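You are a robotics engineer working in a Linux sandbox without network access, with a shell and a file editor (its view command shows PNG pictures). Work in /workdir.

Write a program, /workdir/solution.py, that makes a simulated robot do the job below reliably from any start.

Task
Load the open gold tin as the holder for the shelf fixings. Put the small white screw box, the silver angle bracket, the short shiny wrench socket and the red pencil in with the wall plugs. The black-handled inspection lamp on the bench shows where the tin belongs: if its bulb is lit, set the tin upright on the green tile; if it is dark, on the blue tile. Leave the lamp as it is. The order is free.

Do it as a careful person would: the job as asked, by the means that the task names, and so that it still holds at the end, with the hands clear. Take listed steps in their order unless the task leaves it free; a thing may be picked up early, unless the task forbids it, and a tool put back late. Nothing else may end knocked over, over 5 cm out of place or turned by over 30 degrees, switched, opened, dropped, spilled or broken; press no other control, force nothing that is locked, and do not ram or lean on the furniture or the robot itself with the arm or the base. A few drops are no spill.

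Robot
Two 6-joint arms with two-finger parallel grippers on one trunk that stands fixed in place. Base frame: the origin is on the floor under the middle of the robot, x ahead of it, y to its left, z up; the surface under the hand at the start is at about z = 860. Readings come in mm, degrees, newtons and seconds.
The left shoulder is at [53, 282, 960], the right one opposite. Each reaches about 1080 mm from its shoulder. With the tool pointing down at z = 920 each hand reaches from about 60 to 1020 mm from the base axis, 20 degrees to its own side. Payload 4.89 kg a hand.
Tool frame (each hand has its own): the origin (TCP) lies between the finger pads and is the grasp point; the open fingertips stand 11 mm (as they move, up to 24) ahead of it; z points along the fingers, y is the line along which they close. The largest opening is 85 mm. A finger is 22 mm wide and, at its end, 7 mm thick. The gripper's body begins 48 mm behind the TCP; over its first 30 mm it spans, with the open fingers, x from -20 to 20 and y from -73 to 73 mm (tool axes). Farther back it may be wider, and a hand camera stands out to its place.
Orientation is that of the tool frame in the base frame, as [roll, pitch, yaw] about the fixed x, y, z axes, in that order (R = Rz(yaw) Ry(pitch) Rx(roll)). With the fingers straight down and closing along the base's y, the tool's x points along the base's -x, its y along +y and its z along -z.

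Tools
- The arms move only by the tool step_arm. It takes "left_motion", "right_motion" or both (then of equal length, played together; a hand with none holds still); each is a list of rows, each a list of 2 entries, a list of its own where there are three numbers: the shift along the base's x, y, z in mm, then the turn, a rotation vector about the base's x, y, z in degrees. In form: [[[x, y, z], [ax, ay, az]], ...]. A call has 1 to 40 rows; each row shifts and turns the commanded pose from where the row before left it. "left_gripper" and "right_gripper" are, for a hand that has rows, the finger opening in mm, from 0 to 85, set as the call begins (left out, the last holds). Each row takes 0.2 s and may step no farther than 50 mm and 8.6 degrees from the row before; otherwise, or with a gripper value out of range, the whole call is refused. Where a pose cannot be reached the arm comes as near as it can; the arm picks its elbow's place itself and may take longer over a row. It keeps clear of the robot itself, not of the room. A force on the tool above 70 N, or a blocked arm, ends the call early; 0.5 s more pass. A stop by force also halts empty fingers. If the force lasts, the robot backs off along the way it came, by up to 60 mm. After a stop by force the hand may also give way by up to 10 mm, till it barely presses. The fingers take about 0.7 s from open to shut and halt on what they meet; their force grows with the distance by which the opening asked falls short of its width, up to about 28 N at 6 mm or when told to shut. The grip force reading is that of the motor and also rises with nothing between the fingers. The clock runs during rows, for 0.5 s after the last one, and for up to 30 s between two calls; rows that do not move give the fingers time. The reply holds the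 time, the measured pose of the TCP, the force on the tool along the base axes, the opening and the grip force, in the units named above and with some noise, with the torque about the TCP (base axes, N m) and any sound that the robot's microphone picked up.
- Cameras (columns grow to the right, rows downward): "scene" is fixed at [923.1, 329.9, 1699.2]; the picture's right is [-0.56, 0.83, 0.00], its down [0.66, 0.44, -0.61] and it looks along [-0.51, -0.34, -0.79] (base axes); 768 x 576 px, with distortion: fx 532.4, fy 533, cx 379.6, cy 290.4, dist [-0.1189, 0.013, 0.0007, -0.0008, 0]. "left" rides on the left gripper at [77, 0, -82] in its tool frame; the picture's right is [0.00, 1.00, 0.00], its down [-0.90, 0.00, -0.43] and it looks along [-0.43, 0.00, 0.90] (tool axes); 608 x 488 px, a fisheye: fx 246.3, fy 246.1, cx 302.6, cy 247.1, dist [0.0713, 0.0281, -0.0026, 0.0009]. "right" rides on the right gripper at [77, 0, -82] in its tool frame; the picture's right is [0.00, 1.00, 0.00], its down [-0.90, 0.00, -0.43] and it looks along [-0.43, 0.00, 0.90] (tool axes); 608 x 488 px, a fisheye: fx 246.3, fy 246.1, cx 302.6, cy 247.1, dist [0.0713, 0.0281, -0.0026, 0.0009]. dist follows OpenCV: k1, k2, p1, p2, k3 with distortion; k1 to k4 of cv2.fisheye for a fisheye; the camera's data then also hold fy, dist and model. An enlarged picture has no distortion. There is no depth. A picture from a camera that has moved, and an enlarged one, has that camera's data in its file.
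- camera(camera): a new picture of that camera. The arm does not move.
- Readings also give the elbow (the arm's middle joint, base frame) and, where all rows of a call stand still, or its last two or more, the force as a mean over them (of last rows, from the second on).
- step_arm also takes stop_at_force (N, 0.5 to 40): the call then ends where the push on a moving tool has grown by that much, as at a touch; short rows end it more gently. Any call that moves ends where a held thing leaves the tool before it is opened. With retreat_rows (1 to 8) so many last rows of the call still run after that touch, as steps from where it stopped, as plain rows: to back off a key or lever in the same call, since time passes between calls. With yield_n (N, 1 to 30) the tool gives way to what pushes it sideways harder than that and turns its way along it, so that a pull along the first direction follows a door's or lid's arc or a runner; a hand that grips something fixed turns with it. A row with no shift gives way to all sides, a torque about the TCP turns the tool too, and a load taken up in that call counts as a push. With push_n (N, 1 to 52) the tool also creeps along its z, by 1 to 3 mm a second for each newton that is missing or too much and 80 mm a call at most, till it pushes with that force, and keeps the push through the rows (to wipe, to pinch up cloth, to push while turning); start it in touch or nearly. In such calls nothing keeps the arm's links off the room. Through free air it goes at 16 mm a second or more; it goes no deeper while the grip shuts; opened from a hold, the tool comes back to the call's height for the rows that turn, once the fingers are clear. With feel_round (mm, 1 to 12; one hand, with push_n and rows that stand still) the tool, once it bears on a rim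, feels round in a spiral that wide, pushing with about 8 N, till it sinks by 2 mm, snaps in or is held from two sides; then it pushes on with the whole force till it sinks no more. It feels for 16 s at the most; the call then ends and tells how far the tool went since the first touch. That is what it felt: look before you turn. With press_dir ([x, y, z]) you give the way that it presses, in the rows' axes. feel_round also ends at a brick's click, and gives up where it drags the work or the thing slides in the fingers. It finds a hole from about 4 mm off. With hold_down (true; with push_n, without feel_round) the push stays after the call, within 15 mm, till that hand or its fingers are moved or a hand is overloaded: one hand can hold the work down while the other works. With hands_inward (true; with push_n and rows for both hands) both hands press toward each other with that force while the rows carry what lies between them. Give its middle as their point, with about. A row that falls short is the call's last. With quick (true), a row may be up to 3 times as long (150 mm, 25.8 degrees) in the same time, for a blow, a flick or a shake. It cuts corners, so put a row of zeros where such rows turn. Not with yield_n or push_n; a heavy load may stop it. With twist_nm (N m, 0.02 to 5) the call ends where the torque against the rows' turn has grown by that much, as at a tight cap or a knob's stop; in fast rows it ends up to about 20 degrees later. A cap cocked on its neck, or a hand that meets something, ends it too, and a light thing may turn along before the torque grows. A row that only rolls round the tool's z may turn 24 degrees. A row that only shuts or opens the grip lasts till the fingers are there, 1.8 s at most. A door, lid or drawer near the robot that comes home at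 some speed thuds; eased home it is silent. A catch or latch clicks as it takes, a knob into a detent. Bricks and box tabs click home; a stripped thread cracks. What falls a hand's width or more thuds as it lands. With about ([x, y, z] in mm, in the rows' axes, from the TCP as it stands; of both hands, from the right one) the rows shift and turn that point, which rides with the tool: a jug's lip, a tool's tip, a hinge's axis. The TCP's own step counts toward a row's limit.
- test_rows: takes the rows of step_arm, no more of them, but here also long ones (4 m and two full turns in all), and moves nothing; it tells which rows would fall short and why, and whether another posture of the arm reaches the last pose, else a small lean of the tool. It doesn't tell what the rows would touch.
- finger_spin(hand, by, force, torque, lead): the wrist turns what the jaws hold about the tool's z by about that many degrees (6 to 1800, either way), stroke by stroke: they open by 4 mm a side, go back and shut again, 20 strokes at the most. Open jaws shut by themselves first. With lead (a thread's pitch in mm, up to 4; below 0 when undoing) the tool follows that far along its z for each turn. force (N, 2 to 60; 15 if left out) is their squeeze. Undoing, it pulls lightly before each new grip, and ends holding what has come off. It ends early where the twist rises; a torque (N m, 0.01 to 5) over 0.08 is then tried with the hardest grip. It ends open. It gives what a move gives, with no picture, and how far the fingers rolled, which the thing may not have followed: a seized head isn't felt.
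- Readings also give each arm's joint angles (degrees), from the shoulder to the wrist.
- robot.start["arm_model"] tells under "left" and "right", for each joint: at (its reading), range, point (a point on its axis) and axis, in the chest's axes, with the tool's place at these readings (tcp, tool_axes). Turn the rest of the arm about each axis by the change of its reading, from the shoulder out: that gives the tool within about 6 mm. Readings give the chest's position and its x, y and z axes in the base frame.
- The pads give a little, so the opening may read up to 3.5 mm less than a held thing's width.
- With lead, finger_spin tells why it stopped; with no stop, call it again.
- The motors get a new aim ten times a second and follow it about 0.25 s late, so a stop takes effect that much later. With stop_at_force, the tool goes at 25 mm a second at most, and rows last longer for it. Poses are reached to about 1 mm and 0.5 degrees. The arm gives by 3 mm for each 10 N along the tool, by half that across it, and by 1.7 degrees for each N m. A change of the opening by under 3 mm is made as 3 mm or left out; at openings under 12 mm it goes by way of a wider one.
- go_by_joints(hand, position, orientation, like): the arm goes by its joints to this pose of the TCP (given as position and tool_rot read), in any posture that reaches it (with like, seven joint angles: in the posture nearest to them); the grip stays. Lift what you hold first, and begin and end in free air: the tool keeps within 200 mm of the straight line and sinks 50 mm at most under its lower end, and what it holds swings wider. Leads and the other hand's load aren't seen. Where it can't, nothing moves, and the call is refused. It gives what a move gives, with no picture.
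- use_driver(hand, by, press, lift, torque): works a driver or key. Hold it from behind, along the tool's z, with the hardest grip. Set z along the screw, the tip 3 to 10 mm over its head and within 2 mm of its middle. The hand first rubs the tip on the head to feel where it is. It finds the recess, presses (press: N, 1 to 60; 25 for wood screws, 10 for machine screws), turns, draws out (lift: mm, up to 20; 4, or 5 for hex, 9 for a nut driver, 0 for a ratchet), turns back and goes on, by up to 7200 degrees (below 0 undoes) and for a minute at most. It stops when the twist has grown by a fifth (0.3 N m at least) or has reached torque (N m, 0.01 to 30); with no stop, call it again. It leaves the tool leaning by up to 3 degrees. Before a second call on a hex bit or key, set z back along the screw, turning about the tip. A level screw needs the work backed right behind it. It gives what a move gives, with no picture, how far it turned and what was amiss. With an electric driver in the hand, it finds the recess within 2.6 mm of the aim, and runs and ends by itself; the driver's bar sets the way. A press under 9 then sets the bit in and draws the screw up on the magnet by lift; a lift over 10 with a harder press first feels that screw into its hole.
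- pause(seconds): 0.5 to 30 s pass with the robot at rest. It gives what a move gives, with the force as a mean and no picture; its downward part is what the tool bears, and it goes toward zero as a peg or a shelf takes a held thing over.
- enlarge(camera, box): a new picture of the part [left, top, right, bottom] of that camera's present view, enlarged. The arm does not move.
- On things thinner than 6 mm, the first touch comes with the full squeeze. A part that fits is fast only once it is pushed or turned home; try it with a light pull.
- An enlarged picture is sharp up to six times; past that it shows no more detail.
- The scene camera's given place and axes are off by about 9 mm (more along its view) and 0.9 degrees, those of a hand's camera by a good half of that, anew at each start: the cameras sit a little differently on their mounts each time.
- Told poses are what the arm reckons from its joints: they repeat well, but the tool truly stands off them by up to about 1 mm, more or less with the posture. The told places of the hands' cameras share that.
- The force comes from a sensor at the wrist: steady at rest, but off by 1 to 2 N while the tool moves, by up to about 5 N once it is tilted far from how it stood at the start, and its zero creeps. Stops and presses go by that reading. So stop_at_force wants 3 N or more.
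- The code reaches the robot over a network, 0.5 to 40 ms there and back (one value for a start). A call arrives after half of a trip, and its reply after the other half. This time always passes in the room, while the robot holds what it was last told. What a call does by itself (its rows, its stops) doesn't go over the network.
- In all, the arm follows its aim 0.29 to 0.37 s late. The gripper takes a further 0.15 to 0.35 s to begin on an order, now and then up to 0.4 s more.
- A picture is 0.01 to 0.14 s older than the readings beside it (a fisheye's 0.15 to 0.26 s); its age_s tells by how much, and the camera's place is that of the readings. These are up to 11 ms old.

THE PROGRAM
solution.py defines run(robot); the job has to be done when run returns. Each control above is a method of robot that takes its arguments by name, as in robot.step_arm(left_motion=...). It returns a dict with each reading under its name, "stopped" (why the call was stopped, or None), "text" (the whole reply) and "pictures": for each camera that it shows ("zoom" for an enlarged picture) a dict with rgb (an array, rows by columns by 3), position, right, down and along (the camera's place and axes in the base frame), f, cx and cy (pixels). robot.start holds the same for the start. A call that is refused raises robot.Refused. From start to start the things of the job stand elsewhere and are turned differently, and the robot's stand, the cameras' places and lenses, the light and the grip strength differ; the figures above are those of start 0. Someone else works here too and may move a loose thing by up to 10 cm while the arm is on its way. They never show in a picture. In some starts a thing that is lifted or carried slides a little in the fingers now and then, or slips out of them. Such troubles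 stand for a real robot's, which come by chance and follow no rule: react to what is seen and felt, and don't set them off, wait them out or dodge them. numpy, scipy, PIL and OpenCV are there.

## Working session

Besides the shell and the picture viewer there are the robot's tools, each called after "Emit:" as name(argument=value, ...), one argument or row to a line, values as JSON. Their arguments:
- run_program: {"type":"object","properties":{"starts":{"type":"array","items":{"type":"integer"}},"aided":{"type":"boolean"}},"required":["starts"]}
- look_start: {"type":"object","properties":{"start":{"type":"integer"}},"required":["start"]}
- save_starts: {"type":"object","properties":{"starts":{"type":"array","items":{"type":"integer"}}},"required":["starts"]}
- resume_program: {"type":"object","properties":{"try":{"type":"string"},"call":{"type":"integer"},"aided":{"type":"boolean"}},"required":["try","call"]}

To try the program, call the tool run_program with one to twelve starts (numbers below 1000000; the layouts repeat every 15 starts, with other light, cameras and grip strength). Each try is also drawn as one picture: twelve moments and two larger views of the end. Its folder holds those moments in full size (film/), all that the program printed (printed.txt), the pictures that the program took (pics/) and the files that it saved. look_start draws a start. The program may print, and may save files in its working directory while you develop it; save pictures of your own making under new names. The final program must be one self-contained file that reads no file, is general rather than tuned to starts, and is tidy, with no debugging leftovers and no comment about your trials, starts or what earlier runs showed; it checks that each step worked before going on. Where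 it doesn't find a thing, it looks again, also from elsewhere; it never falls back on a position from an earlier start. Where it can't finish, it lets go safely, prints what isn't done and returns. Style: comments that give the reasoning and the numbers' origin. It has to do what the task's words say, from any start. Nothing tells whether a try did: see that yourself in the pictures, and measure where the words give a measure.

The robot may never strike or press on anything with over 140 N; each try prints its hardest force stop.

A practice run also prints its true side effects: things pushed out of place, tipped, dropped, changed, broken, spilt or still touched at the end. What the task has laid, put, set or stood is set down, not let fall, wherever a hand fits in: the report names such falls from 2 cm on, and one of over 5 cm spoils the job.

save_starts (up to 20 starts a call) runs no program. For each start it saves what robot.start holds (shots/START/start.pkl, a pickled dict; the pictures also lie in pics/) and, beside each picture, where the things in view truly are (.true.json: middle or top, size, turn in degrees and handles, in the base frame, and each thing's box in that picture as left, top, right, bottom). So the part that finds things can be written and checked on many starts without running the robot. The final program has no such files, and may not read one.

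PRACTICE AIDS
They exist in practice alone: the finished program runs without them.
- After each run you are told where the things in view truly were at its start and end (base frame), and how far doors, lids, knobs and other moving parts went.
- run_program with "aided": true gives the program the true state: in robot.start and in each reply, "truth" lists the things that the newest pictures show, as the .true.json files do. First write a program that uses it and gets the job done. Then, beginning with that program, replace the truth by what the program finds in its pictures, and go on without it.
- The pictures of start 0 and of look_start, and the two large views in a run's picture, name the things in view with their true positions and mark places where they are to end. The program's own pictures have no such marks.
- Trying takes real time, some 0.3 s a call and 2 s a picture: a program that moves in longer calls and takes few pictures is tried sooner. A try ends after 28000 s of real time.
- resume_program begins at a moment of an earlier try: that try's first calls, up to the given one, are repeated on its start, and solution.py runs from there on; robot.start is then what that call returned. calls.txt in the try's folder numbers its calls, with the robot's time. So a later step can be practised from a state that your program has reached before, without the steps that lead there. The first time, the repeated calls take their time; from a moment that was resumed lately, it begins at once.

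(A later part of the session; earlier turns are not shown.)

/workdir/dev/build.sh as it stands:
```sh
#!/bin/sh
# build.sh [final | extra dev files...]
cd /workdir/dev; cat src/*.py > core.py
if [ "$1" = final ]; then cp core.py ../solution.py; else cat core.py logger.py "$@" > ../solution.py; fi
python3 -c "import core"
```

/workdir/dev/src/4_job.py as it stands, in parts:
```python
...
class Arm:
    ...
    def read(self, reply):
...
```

```bash
cd /workdir/dev; cat src/2_shapes.py
```

```text
# ---------------------------------------------------------------- shapes and finding them

def prism(outline, bottom, top, spacing, crease):
    """A convex solid as (corners, edge pieces). A piece is its middle, its vector, the
    normals of the faces to its left and right, and `crease`: how plainly it shows when
    it is not on the silhouette."""
    up = np.array([0, 0, 1.0])
    sides = np.roll(outline, -1) - outline
    normals = spatial(-1j * sides / abs(sides), 0)
    pieces = []
    for i, (corner, side) in enumerate(zip(outline, sides)):
        low, high = (spatial(corner + np.array([0, side]), height) for height in (bottom, top))
        for (start, end), left, right, weight in (
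                (high, up, normals[i], crease),
                (low, normals[i], -up, crease),
                ((low[0], high[0]), normals[i - 1], normals[i], crease if len(outline) == 4 else 0)):
            count = max(1, round(np.linalg.norm(end - start) / spacing))
            vector = (end - start) / count
            pieces += [[start + (k + 0.5) * vector, vector, left, right, [weight] * 3] for k in range(count)]
    return np.concatenate([spatial(outline, bottom), spatial(outline, top)]), np.array(pieces)


def bore(radius, length):
    """The two mouths of a hole, each seen only from its own end."""
    corners, pieces = prism(radius * circle(16), 0, length, length, 1)
    pieces = pieces[pieces[:, 1, 2] == 0]
    pieces[:, 2] = pieces[:, 3] = spatial(0j, np.sign(pieces[:, 0, 2] - length / 2))
    return corners, pieces


def tin_outline(half, degrees=np.arange(0, 360, 7.5)):
    """The tin's rounded square, which a superellipse of exponent 3.2 fits."""
    ray = unit(degrees)
    return half * ray / (abs(ray.real) ** 3.2 + abs(ray.imag) ** 3.2) ** (1 / 3.2)


@dataclass(frozen=True)
class Hold:
    """A way to grip a shape from above, in the shape's own frame."""
    at: complex     # place of the TCP
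    heading: float  # the fingers close across this direction
    width: float    # of what is then between them
    tips: float     # height of the fingertips over the shape's foot
    cost: float = 0  # how many mm of free room it takes to make up for a poorer grip


class Shape:
    """A thing in one way of resting, with the origin under the middle of its bounds.

    mark: a point that shows `colour` from every side, as does all within `core` of it.
    period: the turn after which it looks the same. slack: how coarsely it is searched.
    tipped: the turn about x and y that brings `parts` into this way of resting.
    """

    def __init__(self, colour, parts, mark, core, period, slack, holds=(), tipped=(0, 0)):
        self.colour, self.core, self.period, self.slack, self.holds = colour, core, period, slack, holds
        self.tipped = tipped
        turn = Rotation.from_euler("xy", tipped, degrees=True).as_matrix().T
        corners = np.concatenate([corners for corners, _ in parts]) @ turn
        shift = -spatial(flat(corners.min(0) + corners.max(0)) / 2, corners[:, 2].min())
        self.height = np.ptp(corners[:, 2])
        self.radius = abs(flat(corners + shift)).max()
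        self.blocks = [corners @ turn + shift for corners, _ in parts]
        self.mark = np.array(mark) @ turn + shift
        pieces = np.concatenate([pieces for _, pieces in parts])
        self.points = pieces[:, 0] @ turn + shift
        self.vectors, self.left, self.right = (pieces[:, k] @ turn for k in (1, 2, 3))
        self.crease = pieces[:, 4, 0]


def make_shapes():
    """Each thing at its measured size: first as it normally stands, then as it may land."""
    tin = [prism(tin_outline(TIN_HALF), 0, TIN_HEIGHT, 26, 0.7)]
    tin_holds = []
    for angle in np.arange(0, 360, 15.0):  # the wall is pinched, best on a flat
        before, at, after = tin_outline(TIN_HALF - TIN_SHEET / 2, angle + np.array([-5, 0, 5]))
        tin_holds.append(Hold(at, bearing(after - before), 3, TIN_HEIGHT - 30, abs(wrap(angle, 90)) / 8))

    box = [prism(rectangle(55, 60), 0, 52, 9, 0.5)]
    box_holds = [Hold(along * unit(heading), heading, 60, tips, abs(along) / 3 + (tips - 24) / 4)
                 for heading in (0, 90) for along in (0, -10, 10) for tips in (24, 35)]

    socket = [prism(13 * circle(16), 0, 36, 9, 0.7), bore(9.5, 36)]
    socket_holds = [Hold(0, heading, 26, tips, (tips - 16) / 2) for heading in range(0, 180, 15) for tips in (16, 24)]

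    legs = [prism(rectangle(37.5, 18) + 21.25, 0, 2.5, 6, 0), prism(rectangle(2.5, 18) + 1.25, 0, 40, 6, 0)]
    bracket = [(corners, pieces[np.hypot(pieces[:, 0, 0], pieces[:, 0, 2]) > 4])  # the fold is no outline
               for corners, pieces in legs]

    pencil = [prism(rectangle(150, 14), 0, 7, 7, 0)]
    pencil_holds = [Hold(along, 0, 14, 1.5, (along / 16) ** 2) for along in range(-48, 49, 8)]

    # Only a tile's glazed top has its colour, and only the lamp's handle is matched.
    tile = [(prism(rectangle(150, 150), 0, TILE_HEIGHT, 10, 0)[0],
             prism(rectangle(150, 150), TILE_HEIGHT - 0.1, TILE_HEIGHT, 10, 0)[1])]
    corners, pieces = prism(14 * circle(16), 0, 100, 8, 0)
    lamp = [(corners, pieces[pieces[:, 0, 2] < 99]), (prism(45 * circle(16), 100, 260, 99, 0)[0], pieces[:0])]

    return {
        "tin": [Shape("gold", tin, (0, 0, 70), 68, 90, 7, tin_holds)],
        "screw box": [Shape("white", box, (0, 0, 48), 15, 180, 4, box_holds)],
        "socket": [
            Shape("steel", socket, (0, 0, 36), 4, 1, 2, socket_holds),
            Shape("steel", socket, (0, 0, 18), 7, 180, 2.5, [Hold(0, 0, 26, 3), Hold(0, 90, 36, 3, 3)], (0, 90))],
        "bracket": [
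            Shape("steel", bracket, (20, 0, 2), 4, 360, 2.5,
                  [Hold(-15, 0, 18, 14), Hold(-18.75, 90, 2.5, 16, 4), Hold(-18.75, 90, 2.5, 28, 7)]),
            Shape("steel", bracket, (2, 0, 2), 1, 360, 2.5,
                  [Hold(-18.75j + 3, 0, 2.5, 3), Hold(-18.75 + 3j, 90, 2.5, 3)], (-90, 0)),
            Shape("steel", bracket, (2, 0, 2), 4, 180, 2.5, [Hold(0, 0, 18, 8)], (0, 135))],
        "pencil": [Shape("red", pencil, (0, 0, 7), 2, 180, 4, pencil_holds)],
        "green tile": [Shape("green", tile, (0, 0, 7), 68, 90, 7)],
        "blue tile": [Shape("blue", tile, (0, 0, 7), 68, 90, 7)],
        "lamp": [Shape("black", lamp, (0, 0, 50), 5, 1, 4)]}


SHAPES = make_shapes()


@dataclass
class Pose:
    shape: Shape
    xy: complex
    yaw: float
    lift: float = 0.0   # height of its foot
    score: float = 0.0  # how well the pictures agree: about 0 by chance, 1 at best

    def placed(self, points):
        return spatial(self.xy + unit(self.yaw) * flat(points), self.lift + points[:, 2])

    def blocks(self):
        return [self.placed(block) for block in self.shape.blocks]

    def carried(self, start, end, turn, rise=0):
        """This pose after what bears it has gone from `start` to `end`, turning by `turn`."""
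        return replace(self, xy=end + (self.xy - start) * unit(turn), yaw=self.yaw + turn, lift=self.lift + rise)

    def shift_from(self, other):
        """About how far its outline lies from that of another pose of the thing."""
        if self.shape is not other.shape:
            return np.inf
        turn = np.radians(wrap(self.yaw - other.yaw, self.shape.period))
        return abs(self.xy - other.xy) + 0.5 * abs(turn) * min(self.shape.radius, 50)


def match(shape, views, xy, yaw, lift, slack):
    """Score many poses at once: half by edges that run along the shape's visible edges,
    half by its colour lying inside the silhouette and not outside."""
    xy, yaw, lift = np.broadcast_arrays(xy, yaw, lift)
    total, weights = np.zeros(len(xy)), np.full(len(xy), 1e-12)
    for view in views:
        near = np.flatnonzero(view.near(xy))
        if not len(near):
            continue
        turn = unit(yaw[near, None])
        away = (xy[near, None] - view.foot) / turn + flat(shape.points)
        depth = np.maximum(view.height - lift[near, None] - shape.points[:, 2], 5)
        left, right = (n[:, 2] * depth > n[:, 0] * away.real + n[:, 1] * away.imag for n in (shape.left, shape.right))
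        pose, piece = np.nonzero((left != right) | (left & (shape.crease > 0)))
        inside = left[pose, piece].astype(int) - right[pose, piece]  # the solid's side; 0 on a crease
        slope = away[pose, piece] * turn[pose, 0] / depth[pose, piece]
        place = view.foot + slope * view.height
        vector = turn[pose, 0] * flat(shape.vectors)[piece] + slope * shape.vectors[piece, 2]
        length = abs(vector) + 1e-9
        cell = view.index(place)
        seen = view.seen[cell]
        edge = -(view.edges(slack)[cell] * (vector.conj() / length) ** 2).real
        inward = 1j * inside * vector / length * max(slack, 1.5 * view.cell)
        colour = view.colour(shape.colour)
        step = (colour[view.index(place + inward)].astype(int) - colour[view.index(place - inward)]) / 255
        score = 0
        for value, weight in ((edge, length * np.where(inside, 1, shape.crease[piece])), (step, length * abs(inside))):
            whole, visible, agreed = (np.bincount(pose, w, len(near))
                                      for w in (weight, weight * seen, weight * seen * value))
            score = score + 0.5 * agreed / np.maximum(visible, 0.6 * whole)  # a mere scrap counts for less
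        trust = (visible / whole) ** 2 / (view.cell * (1 + (abs(xy[near] - view.foot) / view.height) ** 2))
        total[near] += trust * score
        weights[near] += trust
    return total / weights


def refine(pose, views, slack, free_height=False):
    """Climb to the best pose nearby, in ever finer steps."""
    ways = (0, -1, 1)
    moves = np.array(list(itertools.product(ways, ways, ways, ways if free_height else (0,))))
    while True:
        for step in (slack / 2, slack / 4):
            for _ in range(6):
                # A change of height follows the line of sight, or the outline would be lost at once.
                sight = (views[0].foot - pose.xy) / max(views[0].height - pose.lift - pose.shape.mark[2], 40)
                xy = pose.xy + step * (flat(moves) + moves[:, 3] * sight)
                yaw = pose.yaw + moves[:, 2] * np.degrees(step / min(pose.shape.radius, 50))
                lift = pose.lift + moves[:, 3] * step
                scores = match(pose.shape, views, xy, yaw, lift, slack)
                best = scores.argmax()
                pose = Pose(pose.shape, xy[best], yaw[best], lift[best], scores[best])
                if best == 0:
                    break
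        if slack <= 1.5:
            return pose
        slack = max(slack / 2, 1.5)


def search(shape, views, spots, lift=0, keep=4):
    """The few best poses of a shape whose mark lies on one of the spots."""
    height = lift + shape.mark[2]
    coloured = share_of(shape.colour, views, spots[:, None] + shape.core * circle(12 if shape.core > 20 else 4), height)
    spots, coloured = spots[coloured > 0.25], coloured[coloured > 0.25]
    if not len(spots):
        return []
    # Spots in a wide patch of the colour are the first to be passed over.
    around = share_of(shape.colour, views, spots[:, None] + (1.2 * shape.radius + 8) * circle(18), height)
    spots = spots[np.argsort(2 * around - coloured)[:600]]
    turns = int(np.ceil(shape.period / np.degrees(2 * shape.slack / shape.radius)))
    rough = []
    for yaw in np.arange(turns) * shape.period / turns:
        xy = spots - unit(yaw) * flat(shape.mark)
        scores = match(shape, views, xy, yaw, lift, shape.slack)
        rough += [Pose(shape, xy[i], yaw, lift, scores[i]) for i in np.argsort(-scores)[:30 + 200 // turns]]
    found = []
    while rough and len(found) < keep:
        best = max(rough, key=lambda pose: pose.score)
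        found.append(refine(best, views, shape.slack))
        rough = [p for p in rough if abs(p.xy - best.xy) > 15 or abs(wrap(p.yaw - best.yaw, shape.period)) > 50]
    return found


def crowding(pose, views, tiles):
    """The share of a band around the thing that is neither bench nor tile. It tells a
    small steel part from a cap, button or corner of some larger tool."""
    other = count = 0
    for view in views:
        if view.near(pose.xy):
            band = view.silhouette(pose.blocks(), 12) & ~view.silhouette(pose.blocks(), 4) & view.seen
            band[:view.index(np.complex128(view.front + 3))[0]] = False
            band &= ~view.silhouette([tile.blocks()[0] for tile in tiles], 3)
            other, count = other + (1 - view.colour("wood")[band] / 255).sum(), count + band.sum()
    return other / max(count, 1)
```

```bash
cd /workdir/dev; cat src/3_plan.py; cat logger.py
```

```text
# ---------------------------------------------------------------- room for the hand

ARM_BASE = {"left": 60 + 420j, "right": 60 - 420j}  # the first joints' axes, from arm_model


def tip_length(opening):
    """How far the fingertips stand ahead of the TCP: they swing on 57 mm links, from
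    11 mm when wide open to 24 mm."""
    return min(24.0, np.sqrt(57 ** 2 - (opening / 2 - 5) ** 2) - 32)


def finger_sections(opening):
    """A finger from the tip up: height over the TCP, half its width, and its inner and
    outer face. Pad and body are as the task gives them, the knuckle as it measures."""
    tip, pad = -tip_length(opening), opening / 2
    return np.array([(tip, 11, pad, pad + 7), (tip + 6, 11, pad, pad + 14), (tip + 40, 11, pad, pad + 14),
                     (tip + 48, 12, pad, pad + 32), (48, 17, 0, max(52, pad + 34)), (78, 20, 0, 73)])


def hand_blocks(opening):
    """The fingers as convex blocks: x away from the camera, y along the closing, z up."""
    sections = finger_sections(opening)
    return [np.array([[x, side * y, z] for z, half, *faces in pair for x in (-half, half) for y in faces])
            for side in (1, -1) for pair in zip(sections, sections[1:])]


def hand_points(opening):
    """Points on the outside of the hand, in the same frame."""
    sections = finger_sections(opening)
    points = []
    for z in np.concatenate([sections[:2, 0], np.arange(sections[2, 0], 79, 4)]):
        half, inner, outer = (np.interp(z, sections[:, 0], sections[:, k]) for k in (1, 2, 3))
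        faces = (inner, outer) if z == sections[0, 0] else (outer,)
        points += [[x, side * y, z] for x in (-half, 0, half) for y in faces for side in (1, -1)]
    # The camera's housing, and the block opposite it.
    points += [[x, y, 76] for x in (-100, -70, 62) for y in (-18, 18)]
    return np.array(points)


def arm_bearing(hand, xy):
    """The direction of the arm's plane, which passes 134 mm beside the TCP."""
    offset = xy - ARM_BASE[hand]
    return bearing(offset) + np.sign(ARM_BASE[hand].imag) * np.degrees(np.arcsin(134 / np.maximum(abs(offset), 135)))


def wrist_allows(hand, xy, heading):
    """The last joint turns 175 degrees either way from the arm's plane."""
    return abs(wrap(heading - arm_bearing(hand, xy))) < 160


def strain(hand, places):
    """How ill an arm is suited to work at all these places. With the hand at looking
    height it spans about 220 to 850 mm from its base."""
    return max(abs(abs(xy - ARM_BASE[hand]) - 520) for xy in places)


class Obstacle:
    """An area of the bench that is taken up to some height."""

    def __init__(self, grid, mask, top):
        outside, inside = (cv2.distanceTransform(m.astype(np.uint8), cv2.DIST_L2, 5) for m in (~mask, mask))
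        self.grid, self.top = grid, top
        self.distance = np.clip(outside - inside, -999, 999) * grid.cell

    @classmethod
    def of(cls, pose, margin=0):
        grid = Grid(pose.xy + (2 * pose.shape.radius + 80) * rectangle(1, 1), 1)
        mask = grid.cover([flat(block) for block in pose.blocks()], margin)
        return cls(grid, mask, pose.lift + pose.shape.height + margin)


def clearance(obstacles, points, xy, heading, height):
    """The least level distance from the points to any obstacle, with their origin at each xy."""
    xy = np.asarray(xy)
    least = np.full(xy.shape, 40.0)
    for obstacle in obstacles:
        low = points[points[:, 2] + height < obstacle.top + 2]
        if len(low):
            cell = obstacle.grid.index(xy[..., None] + unit(heading) * flat(low))
            least = np.minimum(least, obstacle.distance[cell].min(-1))
    return least


def clutter(view, known):
    """What a view from above shows besides the known things. Some of it has the colour
    of the bench, so sharp strong edges count too; shadows and grain are softer. Its
    height is not known: it is taken to reach the knuckles."""
    light, warm, yellow = tones(view.rgb)
    window = np.ones((1 + 2 * round(1 / view.cell),) * 2)
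    mask = (warm < -0.03) | (warm > 0.42) | (yellow > 0.62)
    for tone, jump in ((light, 0.4), (yellow, 0.22)):
        mask |= cv2.morphologyEx(blur(tone, 1), cv2.MORPH_GRADIENT, window) > jump
    mask &= view.without(known).seen & (view.places().real > view.front + 4)
    return Obstacle(view, cv2.morphologyEx(mask.astype(np.uint8), cv2.MORPH_OPEN, np.ones((3, 3))) > 0, 36)


def power_tools(views):
    """Wide black patches are the batteries of tools that stand some 200 mm tall."""
    grid = Grid(600 + rectangle(900, 1500), 4)
    black = share_of("black", views, grid.places()[..., None]) > 0.6
    wide = cv2.morphologyEx(black.astype(np.uint8), cv2.MORPH_OPEN, np.ones((11, 11)))
    return Obstacle(grid, cv2.dilate(wide, np.ones((9, 9))) > 0, 200)


def worth(room, enough):
    """What free room is worth: the first 3 mm, the error of a sighting, count most."""
    return np.minimum(room, enough) + 3 * np.minimum(room, 3)


@dataclass
class Grasp:
    xy: complex
    heading: float
    height: float  # of the TCP
    opening: float
    width: float
    room: float    # between the hand and what is known to be in the way


def grasps_of(pose, hand, gaps):
    """Each way for this hand to grip the thing, with its cost. A narrower gap between
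    pad and thing leaves less for errors."""
    for hold, flip, gap in itertools.product(pose.shape.holds, (0, 180), gaps):
        xy, heading = pose.xy + unit(pose.yaw) * hold.at, pose.yaw + hold.heading + flip
        if wrist_allows(hand, xy, heading):
            grasp = Grasp(xy, heading, pose.lift + hold.tips + tip_length(hold.width),
                          max(hold.width + 2 * gap, 13), hold.width, 0)
            yield grasp, hold.cost + 25 / gap + abs(wrap(heading - arm_bearing(hand, xy))) / 200


def repeats(grasp, failed):
    return sum(abs(grasp.xy - other.xy) < 12 and abs(wrap(grasp.heading - other.heading)) < 25 for other in failed)


def plan_grasp(pose, hand, solid, unknown, failed):
    """The grasp with the most room, unlike those that have failed."""
    options = []
    for grasp, cost in grasps_of(pose, hand, (9, 5, 3)):
        where = hand_points(grasp.opening), grasp.xy, grasp.heading, grasp.height
        grasp.room = clearance(solid, *where)
        # Up to 22 mm from the fingers, unknown things may still meet the knuckles.
        value = 2 * worth(grasp.room, 10) + 0.8 * worth(clearance([unknown], *where), 22)
        options.append((value - cost - 12 * repeats(grasp, failed), grasp))
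    return max(options, key=lambda option: option[0])[1]


def plan_tin_grasp(tin, goal, hand, contents, solid, failed):
    """Where to pinch the tin's wall: clear of its contents and, for the least torque,
    near the screw box, which is half of the load."""
    inside = [Obstacle.of(pose, 3) for pose in contents.values()]
    load = contents.get("screw box", tin).xy
    options = []
    for grasp, cost in grasps_of(tin, hand, (9, 6)):
        points = hand_points(grasp.opening)
        grasp.room = min(clearance(inside + solid, points, grasp.xy, grasp.heading, grasp.height),
                         clearance(solid, points, grasp.xy + goal - tin.xy, grasp.heading, grasp.height))
        # From the wall that faces the tile, the camera sees the tile during the carry.
        facing = np.cos(np.radians(bearing(goal - tin.xy) - bearing(grasp.xy - tin.xy)))
        if wrist_allows(hand, grasp.xy + goal - tin.xy, grasp.heading):
            value = worth(grasp.room, 6) + 3 * facing - abs(grasp.xy - load) / 15
            options.append((value - cost - 12 * repeats(grasp, failed), grasp))
    return max(options, key=lambda option: option[0])[1]


def plan_place(held, hand, heading_now, opening, tin, contents, view, failed):
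    """The place and heading of the TCP that set a held thing into the tin. `held` is
    its pose in the hand's frame, `opening` that of the fingers as they let go, `view`
    the last look into the tin, `failed` the places where it came to rest too high."""
    grid = Grid(tin.xy + rectangle(400, 400), 1)
    floor = grid.cover([tin.xy + unit(tin.yaw) * tin_outline(TIN_HALF - TIN_SHEET)])
    wall = [Obstacle(grid, ~floor, tin.lift + TIN_HEIGHT)]
    others = [Obstacle.of(pose, 2) for pose in contents.values()]
    thing = held.placed(held.shape.points)
    points = np.concatenate([thing, hand_points(opening)])
    sole = flat(thing[thing[:, 2] < held.lift + 14])
    height = tin.lift + TIN_SHEET - held.lift
    # A thing too wide to stand between the wall plugs comes to rest on them.
    small = held.shape.radius < 32
    height += 0 if small else 6
    middles = tin.xy + unit(tin.yaw) * lattice(66, 3)
    options = []
    for heading in tin.yaw - held.yaw + np.arange(0, 360, 15):
        xy = middles - unit(heading) * held.xy
        value = (1.5 * worth(clearance(wall, points, xy, heading, height) - 2, 6 if held.shape.radius < 50 else 20)
                 + worth(clearance(others, points, xy, heading, height), 5)
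                 - abs(wrap(heading - heading_now)) / 120
                 - 1000 * ~wrist_allows(hand, xy, heading)
                 - 15 * sum(ramp(abs(middles - place), 35, 15) for place in failed))
        if held.shape.radius < 50:  # keep to the side, to leave room for the rest
            value += abs(middles - tin.xy) / 20
        if small:  # on a wall plug it would topple
            value -= 25 * share_of("red", [view], xy[:, None] + unit(heading) * sole, tin.lift + 8)
        options.append((value.max(), xy[value.argmax()], heading))
    return max(options, key=lambda option: option[0])[1:]




# ======== development logging (not part of the final program)
import os as _os, pickle as _pk, sys as _sys, time as _time, traceback as _tb
_T = {}
_LOG = []
_NAMES = {"box": "screw box"}
def _fmt(v):
    if isinstance(v, Pose):
        n = [k for k in SHAPES if v.shape in SHAPES[k]]; n = n[0] if n else "pencil"; t = _T.get(n)
        e = "" if not t else " E%.1f/%.0f/t%d" % (abs(v.xy - complex(*t["centre"][:2])), wrap(v.yaw - t["yaw"], v.shape.period), t["tilt"])
        return "<%s%s %.0f,%.0f y%.0f l%.0f s%.2f%s>" % (n, v.shape.tipped if any(v.shape.tipped) else "", v.xy.real, v.xy.imag, v.yaw, v.lift, v.score, e)
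    if isinstance(v, Grasp): return "G(%.0f,%.0f h%.0f z%.0f o%.0f room%.0f)" % (v.xy.real, v.xy.imag, wrap(v.heading), v.height, v.opening, v.room)
    if isinstance(v, (list, tuple)): return "[" + " ".join(_fmt(x) for x in v[:3]) + "]"
    if isinstance(v, complex) or getattr(v, "dtype", None) == complex and v.ndim == 0: return "%.0f,%.0f" % (v.real, v.imag)
    if isinstance(v, float): return "%.1f" % v
    if isinstance(v, np.ndarray): return str(v.round(2)) if v.size < 8 else "arr"
    if isinstance(v, Arm): return v.side
    if isinstance(v, (str, int, bool, type(None), np.bool_)): return str(v)
    return "."
class _Proxy:
    def __init__(s, r):
        s.r = r; s.start = r.start; s.Refused = r.Refused; s.last = r.start; s.n = 0; s.truth(r.start); s.job = None; s.hook = None
    def truth(s, r):
        for t in r.get("truth", []):
            n = t["name"].split()[-1]; n = _NAMES.get(n, n)
            if t["name"] == "wall tile": n = "green tile" if t["centre"][1] < 150 else "blue tile"
            if n in SHAPES: _T[n] = t
    def step_arm(s, **k):
        if s.hook: k = s.hook(s, k) or k
        old = dict(_T); r = s.last = s.r.step_arm(**k); s.n += 1; s.truth(r)
        h = "left" if "left_motion" in k else "right"; p = np.array(r[h + "_position"])
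        mv = ["%s%s y%.0f t%d" % (n[:6], (np.array(t["centre"]) - (p if r[h + "_grasp_force"] > 5 else 0)).round().astype(int).tolist(), t["yaw"], t["tilt"]) for n, t in _T.items() if n in old and np.abs(np.subtract(old[n]["centre"], t["centre"])).max() > 2]
        if any(m.startswith("tin") for m in mv): mv = [m for m in mv if m.startswith(("tin", "green", "blue"))]
        st = r["stopped"] or ""; st = "TOUCH" if "as was asked" in st else "LEFT" if "left the tool" in st else st
        print("    #%d %.0fs %s %.1f,%.1f z%.1f h%.0f F%s w%.1f g%.0f %s %s %s" % (s.n, r["t"], h[0], p[0], p[1], p[2] - 860, wrap(r[h + "_tool_rot"][2] - 180), r[h + "_ft_force"], r[h + "_width"], r[h + "_grasp_force"], st, r.get("heard", ""), " ".join(mv)))
        return r
    def pic(s, r, c):
        s.n += 1; s.truth(r); p = dict(list(r["pictures"].values())[0]); p["rgb"] = cv2.imencode(".png", p["rgb"])[1]
        _LOG.append((s.n, c, p, dict(_T), {k: v for k, v in s.last.items() if k not in ("pictures", "truth", "text")}, s.job.arms[c].mount if s.job and c != "scene" else None, s.job.front if s.job else 0))
        print("    #%d pic %s" % (s.n, list(r["pictures"])[0])); return r
    def camera(s, **k): return s.pic(s.r.camera(**k), k["camera"])
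    def enlarge(s, **k): return s.pic(s.r.enlarge(**k), k["camera"])
    def __getattr__(s, n):
        def call(**k):
            s.n += 1; return getattr(s.r, n)(**k)
        return call
def _trace(f, skip=0):
    def g(*a, **k):
        t = _time.process_time(); r = f(*a, **k)
        print("  %s(%s) -> %s %.0fs" % (f.__name__, _fmt(a[skip]) if len(a) > skip else "", _fmt(r), _time.process_time() - t)); return r
    return g
for _n in ("calibrate", "bench_front", "bulb_is_lit", "plan_grasp", "plan_place", "plan_tin_grasp", "plan_drag", "plan_route", "pose_in_hand"):
    if _n in globals(): globals()[_n] = _trace(globals()[_n])
for _n in ("sightings", "still_there", "tile_now"):
    if hasattr(Job, _n): setattr(Job, _n, _trace(getattr(Job, _n), 1))
_refine = refine
def refine(*a, **k):
    r = _refine(*a, **k)
    if _sys._getframe(1).f_code.co_name not in ("search", "sightings", "<listcomp>", "<genexpr>", "pose_in_hand", "tile_now", "settled"): print("  refine in", _sys._getframe(1).f_code.co_name, _fmt(r), "shift %.1f" % r.shift_from(a[0]))
    return r
_run, _init = run, Job.__init__
def _init2(self, robot):
    _init(self, robot); robot.job = self
Job.__init__ = _init2
def _before(proxy): pass
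def run(robot):
    out = _sys.stdout; _sys.stdout = open("out.txt", "w", buffering=1)
    try:
        p = _Proxy(robot); _before(p); _run(p)
    except Exception: print(_tb.format_exc())
    finally:
        _pk.dump(_LOG, open("log.pkl", "wb")); _sys.stdout = out
        print("".join(l for l in open("out.txt") if not l.startswith("  "))[-700:])
```

```bash
cd /workdir/dev; cat src/4_job.py
```

```text
# ---------------------------------------------------------------- the arms

LOOK_HEIGHT = 185    # of the TCP, to look and to travel: the fingers pass over all in the work area
CAMERA_BEHIND = 77   # the camera's distance from the tool's axis, from the task
PARKED = {"left": 400 + 480j, "right": 400 - 480j}  # before its own shoulder, out of the other's way
PARK_HEIGHT = 290
STILL = [[0, 0, 0], [0, 0, 0]]


class Setback(Exception):
    """A step did not work, and may be tried again."""


class Slipped(Setback):
    """The held thing left the fingers."""


class Arm:
    """One arm. Its heading is the way from its camera to its fingers, seen from above."""

    def __init__(self, robot, side):
        self.robot, self.side = robot, side
        self.mount = np.zeros(6)
        self.holding = False
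        self.read(robot.start)

    def read(self, reply):
        position = np.array(reply[self.side + "_position"])
        self.xy, self.height = flat(position), position[2] - BENCH
        self.frame = (Rotation.from_euler("xyz", reply[self.side + "_tool_rot"], degrees=True)
                      * Rotation.from_euler("y", 180, degrees=True))
        self.heading, self.tilt, _ = self.frame.as_euler("ZYX", degrees=True)
        self.width = reply[self.side + "_width"]
        self.force = np.array(reply[self.side + "_ft_force"])

    def step(self, rows, opening=None, **options):
        """Play rows; true if the call was stopped early."""
        if opening is not None:
            options[self.side + "_gripper"] = float(min(opening, 85))
        reply = self.robot.step_arm(**{self.side + "_motion": rows}, **options)
        self.read(reply)
        # Empty fingers shut to 0; the thinnest thing held is 2.5 mm.
        if self.holding and (self.width < 1 or "left the tool" in (reply["stopped"] or "")):
            self.holding = False
            raise Slipped("it slipped out of the fingers")
        return bool(reply["stopped"])

    def rows_to(self, xy, height, heading, tilt, pace):
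        """A straight line, turning the way round that the last joint allows."""
        start, end = (arm_bearing(self.side, place) + wrap(angle - arm_bearing(self.side, place))
                      for place, angle in ((self.xy, self.heading), (xy, heading)))
        shift = spatial(xy - self.xy, height - self.height)
        count = 1 + int(max(np.linalg.norm(shift) / pace, np.hypot(end - start, tilt - self.tilt) / 7.5))
        angles = np.linspace([start, self.tilt], [end, tilt], count + 1)[1:]
        frames = [self.frame, *Rotation.from_euler("ZY", angles, degrees=True)]
        return [[(shift / count).tolist(), (after * before.inv()).as_rotvec(degrees=True).tolist()]
                for before, after in zip(frames, frames[1:])]

    def move(self, xy, height, heading=None, tilt=0, opening=None, touch=None):
        """Go there. With `touch` (N) the move is slow and ends at that force, which is
        told by returning true; otherwise not arriving is a setback."""
        heading = self.heading if heading is None else heading
        pace = 10 if touch else 28 if self.holding else 45  # mm a row
        # Two still rows let the arm, which lags by a third of a second, settle for a picture.
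        rows = self.rows_to(xy, height, heading, tilt, pace) + [STILL] * 2
        options = {"stop_at_force": touch} if touch else {}
        stopped = any(self.step(rows[i:i + 40], opening, **options) for i in range(0, len(rows), 40))
        if stopped and touch:
            return True
        if np.hypot(abs(self.xy - xy), self.height - height) > 6 or abs(wrap(self.heading - heading)) > 4:
            raise Setback(f"the {self.side} arm could not get there")
        return False

    def grip(self):
        self.step([STILL], opening=0)
        self.holding = self.width >= 1

    def release(self, opening):
        self.holding = False
        self.step([STILL], opening=opening)

    def rise(self):
        if self.height < LOOK_HEIGHT - 10:
            self.step(self.rows_to(self.xy, LOOK_HEIGHT, self.heading, 0, 30))

    def park(self):
        if abs(self.xy - PARKED[self.side]) > 20:
            self.rise()
            self.move(PARKED[self.side], PARK_HEIGHT, 0)

    def within_reach(self, xy):
        """The nearest place at which this arm can hold its hand at looking height."""
        offset = xy - ARM_BASE[self.side]
        return ARM_BASE[self.side] + offset / abs(offset) * np.clip(abs(offset), 260, 840)

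    def blocks(self):
        return [self.frame.apply(block) + spatial(self.xy, self.height) for block in hand_blocks(self.width)]

    def camera(self):
        return Camera(self.robot.camera(camera=self.side)["pictures"][self.side], self.mount)

    def enlarged(self, camera, points):
        """An enlarged picture of these points; `camera` is a picture from the present pose."""
        pixels = camera.project(points)
        low = np.clip(pixels.min(0), 0, camera.size - 61)
        high = np.clip(pixels.max(0), low + 60, camera.size - 1)
        reply = self.robot.enlarge(camera=self.side, box=[int(value) for value in (*low, *high)])
        return Camera(reply["pictures"]["zoom"], self.mount)


# ---------------------------------------------------------------- the job

# The pencil needs the tin's whole diagonal and the box most of one half, so they go first.
FIXINGS = ("pencil", "screw box", "socket", "bracket")
TILES = ("green tile", "blue tile")

# Place, height and heading of each survey picture. Together they cover what the arms can
# reach of the bench; the two turned ones of each hand are needed for the calibration.
SURVEY = {
    "left": ((690 + 180j, 270, 0), (420 + 200j, 270, 0), (500 + 200j, 220, 80), (500 + 50j, 220, -80)),
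    "right": ((570 - 230j, 300, 0), (380 - 250j, 270, 0), (430 - 300j, 220, -80), (430 - 130j, 220, 80))}

LIKELY = 0.35  # a score from afar that is worth a close look
SURE = 0.45    # from close by the right thing scores 0.55 to 0.95, and others about 0.3 at most


class Job:
    def __init__(self, robot):
        self.robot = robot
        self.arms = {side: Arm(robot, side) for side in ("left", "right")}
        self.front = 0        # x of the bench's front edge
        self.overview = []    # the views of the last survey
        self.tall = []        # obstacles that reach the hand's body
        self.known = {}       # last seen poses of what stands on the bench
        self.contents = {}    # poses of what has been put into the tin
        self.fallen = {}      # where things were last held that may now lie any way up
        self.tin_view = None  # the last look into the tin with an empty hand
        self.tile = None      # name of the tile that the lamp asks for
        self.delivered = False

    # ---- looking

    def take(self, side):
        """Give the bench to one arm."""
        for arm in self.arms.values():
            if arm.side != side:
                arm.park()
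        return self.arms[side]

    def arm_for(self, *places):
        return self.take(min(self.arms, key=lambda side: strain(side, places)))

    def view(self, arm):
        return View(arm.camera(), arm.blocks(), self.front)

    def tour(self, side, offset=0):
        arm = self.take(side)
        arm.rise()
        views = []
        for xy, height, heading in SURVEY[side]:
            arm.move(xy + offset, height, heading, opening=85)
            views.append(self.view(arm))
        return views

    def first_survey(self):
        first = {side: View(Camera(self.robot.start["pictures"][side], arm.mount), arm.blocks(), 0)
                 for side, arm in self.arms.items() if side in self.robot.start.get("pictures", {})}
        views = []
        for side, arm in self.arms.items():
            tour = self.tour(side)
            arm.mount = calibrate(tour + [first[side]] if side in first else tour)
            views += [View(Camera(view.camera.picture, arm.mount), view.hand, 0) for view in tour]
        self.front = bench_front(views)
        self.overview = [View(view.camera, view.hand, self.front) for view in views]
        # Large things first: what they hide must not count against the small ones.
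        for name in ("tin", "lamp", *TILES, "screw box", "pencil", "socket", "bracket"):
            for pose in self.sightings(name, self.overview)[:1]:
                self.known[name] = pose
        self.tall = [power_tools(self.overview)]

    def survey_again(self, offset):
        self.overview = self.tour("left", offset) + self.tour("right", offset)

    def others(self, name, names=None):
        return [pose for key, pose in self.known.items() if key != name and (names is None or key in names)]

    def sightings(self, name, views, centre=550, span=550, least=LIKELY):
        """Poses of a thing in these views, within `span` of `centre`, the best first."""
        views = [view.without(self.others(name, ("tin", "lamp"))) for view in views]
        tiles = self.others(name, TILES)
        poses = []
        for shape in SHAPES[name] if name in self.fallen else SHAPES[name][:1]:
            spots = centre + lattice(span, 1.5 * shape.slack)
            spots = spots[(spots.real > self.front - 10) & (spots.real < self.front + 650)]  # the bench is 750 deep
            poses += search(shape, views, spots, keep=6 if shape.colour == "steel" else 3)
        for i, pose in enumerate(poses):
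            if name not in TILES and any(abs(spatial((pose.xy - tile.xy) / unit(tile.yaw), 0)).max() < 75 for tile in tiles):
                poses[i] = pose = refine(replace(pose, lift=TILE_HEIGHT), views, 4)
            if pose.shape.colour == "steel":
                pose.score -= 0.7 * max(0, crowding(pose, views, tiles) - 0.1)
        return sorted((pose for pose in poses if pose.score > least), key=lambda pose: -pose.score)

    def look_over(self, arm, xy):
        """A view with the camera over this place."""
        arm.rise()
        arm.move(arm.within_reach(xy + CAMERA_BEHIND), LOOK_HEIGHT, 0, opening=85)
        return self.view(arm)

    def look_closely(self, name, xy, goal):
        """Seek a thing around xy from above: (arm, pose, view), or None."""
        # From straight above, the upright leg of the bracket would hardly show.
        aside = -45 if SHAPES[name][0].colour == "steel" else 0
        for _ in range(3):
            arm = self.arm_for(xy, goal)
            view = self.look_over(arm, xy + aside)
            # It may have been moved by 100 mm, or have bounced.
            poses = self.sightings(name, [view], xy, 220 if name in self.fallen else 150, 0.25)
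            if not poses:
                return None
            xy, offset = poses[0].xy, abs(poses[0].xy - xy)
            if offset < 35:
                break
        if name in FIXINGS:
            surroundings = spatial(xy + (poses[0].shape.radius * 0.6 + 55) * circle(12), 15)
            view = View(arm.enlarged(view.camera, surroundings), arm.blocks(), self.front)
            poses = self.sightings(name, [view], xy, 40)
        return (arm, poses[0], view) if poses and poses[0].score > SURE else None

    def find(self, name, goal=None):
        """Find a thing where it was last, else by new surveys. The arm that looks is the
        one best placed to take it on to `goal`."""
        last = self.known[name].xy if name in self.known else self.fallen.get(name)
        places = [] if last is None else [last]
        for offset in (0, -50 + 60j, None):
            for xy in places:
                found = self.look_closely(name, xy, xy if goal is None else goal)
                if found:
                    self.remember(name, found[1])
                    return found
            if offset is not None:
                self.survey_again(offset)
                if name in FIXINGS:
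                    self.fallen.setdefault(name, last)
                    for pose in self.sightings("tin", self.overview, least=SURE)[:1]:
                        self.remember("tin", pose)
                places = []
                for pose in self.sightings(name, self.overview):
                    if len(places) < 3 and all(abs(pose.xy - xy) > 60 for xy in places):
                        places.append(pose.xy)
        self.known.pop(name, None)
        raise Missing(f"the {name} is not to be seen")

    def remember(self, name, pose):
        before = self.known.get(name)
        if name == "tin" and before:
            turn = wrap(pose.yaw - before.yaw, 90)
            self.contents = {key: thing.carried(before.xy, pose.xy, turn, pose.lift - before.lift)
                             for key, thing in self.contents.items()}
        self.known[name] = pose

    def read_lamp(self):
        """Look at the bulb from the side, with the hand tilted so that it does not hide it."""
        for heading in (0, -20, 20):
            if heading:
                self.survey_again(3j * heading)
            for lamp in self.sightings("lamp", self.overview)[:2]:
                stand = lamp.xy - 280 * unit(heading)
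                arm = self.arm_for(stand)
                arm.move(arm.within_reach(stand), PARK_HEIGHT, heading, tilt=-35)
                around = spatial(lamp.xy + 110 * circle(8)[:, None], np.array([90, 280])).reshape(-1, 3)
                lit = bulb_is_lit(arm.enlarged(arm.camera(), around), lamp.xy)
                if lit is not None:
                    self.known["lamp"] = lamp
                    self.tile = "green tile" if lit else "blue tile"
                    print(f"The lamp is {'lit' if lit else 'dark'}: the tin belongs on the {self.tile}.")
                    return
        raise Missing("the lamp is not to be seen")

    def look_at_tin(self):
        self.tin_view = self.find("tin")[2]

    # ---- handling

    def solids(self, name):
        return self.tall + [Obstacle.of(pose) for pose in self.others(name)]

    def reach_down(self, arm, name, grasp, failed):
        """Lower the open fingers around a thing, looking once more from just above it."""
        pose = self.known[name]
        above = max(pose.lift + pose.shape.height + 40, 115)
        arm.move(grasp.xy, max(above, 150), grasp.heading, opening=max(grasp.opening, 50))
        if arm.move(grasp.xy, above, grasp.heading, touch=8):
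            failed.append(grasp)
            raise Setback("something is in the hand's way")
        view = self.view(arm).without(self.others(name, ("tin",)))
        now = refine(pose, [view], 3)
        if now.score < 0.3 or now.shift_from(pose) > 5:
            raise Setback("it is not where it was")
        arm.step([STILL], opening=grasp.opening)
        if arm.move(grasp.xy, grasp.height, grasp.heading, touch=6):
            if arm.height > grasp.height + 9:
                failed.append(grasp)
                raise Setback("the fingers met something on the way down")
            arm.move(arm.xy, arm.height + 0.5)
        arm.grip()
        # The box may lie with its 52 mm side across the fingers; the pads give a little.
        if not arm.holding or not 0.85 * grasp.width - 3.5 < arm.width < grasp.width + 4:
            failed.append(grasp)
            arm.release(grasp.opening)
            raise Setback("the fingers did not close on it")

    def pick(self, name, failed):
        """Lift a fixing to where it clears the tin: (arm, its pose in the hand's frame)."""
        arm, pose, view = self.find(name, self.known["tin"].xy)
        grasp = plan_grasp(pose, arm.side, self.solids(name), clutter(view, self.known.values()), failed)
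        self.reach_down(arm, name, grasp, failed)
        held = pose.carried(grasp.xy, 0, -grasp.heading, -arm.height)
        del self.known[name]
        arm.move(arm.xy, self.known["tin"].lift + TIN_HEIGHT + 22 - held.lift)
        return arm, held

    def put_in(self, name, arm, held):
        """Lower the held fixing into the tin until it rests, and let go."""
        opening = max(arm.width + 8, 13)
        failed = []
        for _ in range(6):
            tin = self.known["tin"]
            over = tin.lift + TIN_HEIGHT + 22 - held.lift
            xy, heading = plan_place(held, arm.side, arm.heading, opening, tin, self.contents, self.tin_view, failed)
            arm.move(xy, over, heading)
            view = self.view(arm).without([held.carried(0, arm.xy, arm.heading, arm.height)])
            seen = self.sightings("tin", [view], tin.xy, 150)
            if not seen:
                raise Setback("the tin is not where it was")
            self.remember("tin", seen[0])
            if seen[0].shift_from(tin) > 6:
                self.tin_view = view
                continue
            on_floor = tin.lift + TIN_SHEET - held.lift
            arm.move(xy + (seen[0].xy - tin.xy) / 2, on_floor - 1, heading, touch=4)
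            # Wall plugs with the pencil on them are 18 mm high. Any higher, it is perched.
            if arm.height < on_floor + 22:
                arm.release(opening)
                self.contents[name] = held.carried(0, arm.xy, arm.heading, arm.height)
                return
            failed.append(xy + unit(heading) * held.xy)
            arm.move(arm.xy, over)
        raise Setback("no free place was found in the tin")

    def load(self, name, failed):
        arm, held = self.pick(name, failed)
        self.put_in(name, arm, held)
        laid = self.contents.pop(name)
        self.fallen[name] = laid.xy
        self.look_at_tin()
        tin = self.known["tin"]
        if abs(laid.xy - tin.xy) > TIN_HALF - 8:
            raise Setback("the tin was moved away under it")
        self.contents[name] = laid

    def deliver(self, failed):
        """Carry the tin by its wall and set it on the middle of the tile."""
        _, tile, _ = self.find(self.tile, self.known["tin"].xy)
        arm, tin, _ = self.find("tin", tile.xy)
        grasp = plan_tin_grasp(tin, tile.xy, arm.side, self.contents, self.solids("tin"), failed)
        self.reach_down(arm, "tin", grasp, failed)
        carry = grasp.height - tin.lift + 42
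        arm.move(grasp.xy, carry)
        self.view(arm)
        arm.move(grasp.xy + tile.xy - tin.xy, carry)
        self.view(arm)
        arm.move(arm.xy, carry - 42 + TILE_HEIGHT - 3, touch=9)
        arm.release(grasp.opening)
        self.remember("tin", tin.carried(grasp.xy, arm.xy, 0, TILE_HEIGHT))
        self.look_over(arm, tile.xy - 110)
        self.look_over(arm, tile.xy + 150j)
        self.delivered = True

    def recover(self):
        for arm in self.arms.values():
            if arm.holding:
                arm.move(arm.xy, 24, touch=5)
                arm.release(arm.width + 12)
            arm.rise()

    def attempt(self, name, action, tries):
        failed = []
        for _ in range(tries):
            try:
                return action(failed)
            except Setback as setback:
                print(f"{name}: {setback}.")
                if isinstance(setback, Slipped):
                    self.fallen[name] = min(self.arms.values(), key=lambda arm: arm.height).xy
                self.recover()
                if isinstance(setback, Missing):
                    return

    def do(self):
        self.first_survey()
        self.read_lamp()
        self.look_at_tin()
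        for name in FIXINGS:
            self.attempt(name, lambda failed: self.load(name, failed), 6)
        self.attempt("tin", self.deliver, 5)
        for arm in self.arms.values():
            arm.park()


class Missing(Setback):
    """A thing was not found, though it was sought everywhere."""


def run(robot):
    Job(robot).do()
```

```bash
cd /workdir/dev; python3 - <<'E'
import re
p='src/2_shapes.py'; s=open(p).read()
s=s.replace("""            score = score + 0.5 * agreed / np.maximum(visible, 0.6 * whole)  # a mere scrap counts for less
""","""            whole = whole + 1e-9
            score = score + 0.5 * agreed / np.maximum(visible, 0.6 * whole)  # a mere scrap counts for less
""")
open(p,'w').write(s)
p='src/4_job.py'; s=open(p).read()
s=s.replace("""            spots = spots[(spots.real > self.front - 10) & (spots.real < self.front + 650)]  # the bench is 750 deep
""","""            depth = 750 if name == "lamp" else 580  # the bench's depth; its back is full of tools
            spots = spots[(spots.real > self.front - 10) & (spots.real < self.front + depth)]
""")
open(p,'w').write(s)
E
./build.sh; ls /workdir /workdir/runs
```

```text
/workdir:
dev
pics
runs
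shots
solution.py
start0

/workdir/runs:
003_start0
004_start0
004_start1
004_start3
005_start2
005_start4
005_start5
005_start7
005_start8
005_start9
```

Emit:
run_program(
  starts=[0],
  aided=true,
)

```text
start 0: the program ran to its end; ended at 213 s after 115 calls; force stops 0; side effects: none; picture: runs/006_start0/film.png
truly, at the start (base frame, mm): screw box middle [361.0, 50.0, 886.0], turned 142.0 degrees; toffee tin middle [535.0, 27.0, 899.0], turned 174.0 degrees; angle bracket middle [406.0, -60.0, 880.0], turned 90.0 degrees; 20 mm wrench socket middle [411.0, 120.0, 878.0], turned -110.0 degrees; carpenter's pencil middle [650.0, 205.0, 863.0], turned -175.0 degrees; wall tile middle [394.0, -288.0, 863.0], turned 137.0 degrees; stud finder button middle [642.0, 290.0, 891.0], slid to -0.0 (shut 0.0, open 3.0); stud finder middle [650.0, 290.0, 874.0], turned -90.0 degrees; damp meter button middle [642.0, 390.0, 891.0], slid to -0.0 (shut 0.0, open 3.0); damp meter middle [646.0, 390.0, 874.0], turned -90.0 degrees; levelling wedge middle [660.0, 145.0, 868.0], turned -180.0 degrees; wall tile middle [440.0, 380.0, 863.0], turned -180.0 degrees; wall plug middle [558.0, 63.0, 868.0], turned 112.0 degrees; wall plug middle [537.0, 55.0, 868.0], turned 112.0 degrees; laser measure button middle [642.0, 490.0, 891.0], slid to -0.0 (shut 0.0, open 3.0); wall plug middle [517.0, 47.0, 868.0], turned 112.0 degrees
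truly, at the end (base frame, mm): screw box middle [407.0, -313.0, 904.0], turned 138.0 degrees; toffee tin middle [383.0, -287.0, 906.0], turned -178.0 degrees; angle bracket middle [312.0, -300.0, 880.0], turned 147.0 degrees; 20 mm wrench socket middle [364.0, -241.0, 892.0], turned -141.0 degrees; carpenter's pencil middle [376.0, -284.0, 882.0], turned -126.0 degrees; wall tile middle [394.0, -288.0, 863.0], turned 137.0 degrees; wall tile middle [440.0, 380.0, 863.0], turned -180.0 degrees; wall plug middle [368.0, -324.0, 875.0], turned 120.0 degrees; wall plug middle [387.0, -313.0, 875.0], turned 120.0 degrees; wall plug middle [339.0, -283.0, 875.0], turned 122.0 degrees; wall plug middle [359.0, -269.0, 875.0], turned 120.0 degrees; wall plug middle [382.0, -259.0, 875.0], turned 120.0 degrees; laser measure button middle [642.0, 490.0, 891.0], slid to -0.0 (shut 0.0, open 3.0); wall plug middle [393.0, -244.0, 875.0], turned 125.0 degrees; battery pack middle [670.0, 670.0, 994.0], turned -90.0 degrees; damp meter button middle [642.0, 390.0, 891.0], slid to -0.0 (shut 0.0, open 3.0)
truly, parts that move: stud finder button slides from 0 (shut) to 3 (open) mm: -0 at the start, -0 to -0 on the way, -0 at the end; damp meter button slides from 0 (shut) to 3 (open) mm: -0 at the start, -0 to -0 on the way, -0 at the end; laser measure button slides from 0 (shut) to 3 (open) mm: -0 at the start, -0 to -0 on the way, -0 at the end; roller wheel turns from 0 (shut) to 360 (open) degrees: 0 at the start, 0 to 0 on the way, 0 at the end; board screw 3 slides from 0 (shut) to 20 (open) mm: 0 at the start, 0 to 0 on the way, 0 at the end; board screw 2 slides from 0 (shut) to 20 (open) mm: 0 at the start, 0 to 0 on the way, 0 at the end; board screw 4 slides from 0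 (shut) to 20 (open) mm: 0 at the start, 0 to 0 on the way, 0 at the end; battery gauge button slides from 0 (shut) to 3 (open) mm: -0 at the start, -0 to -0 on the way, -0 at the end
The lamp is lit: the tin belongs on the green tile.
```

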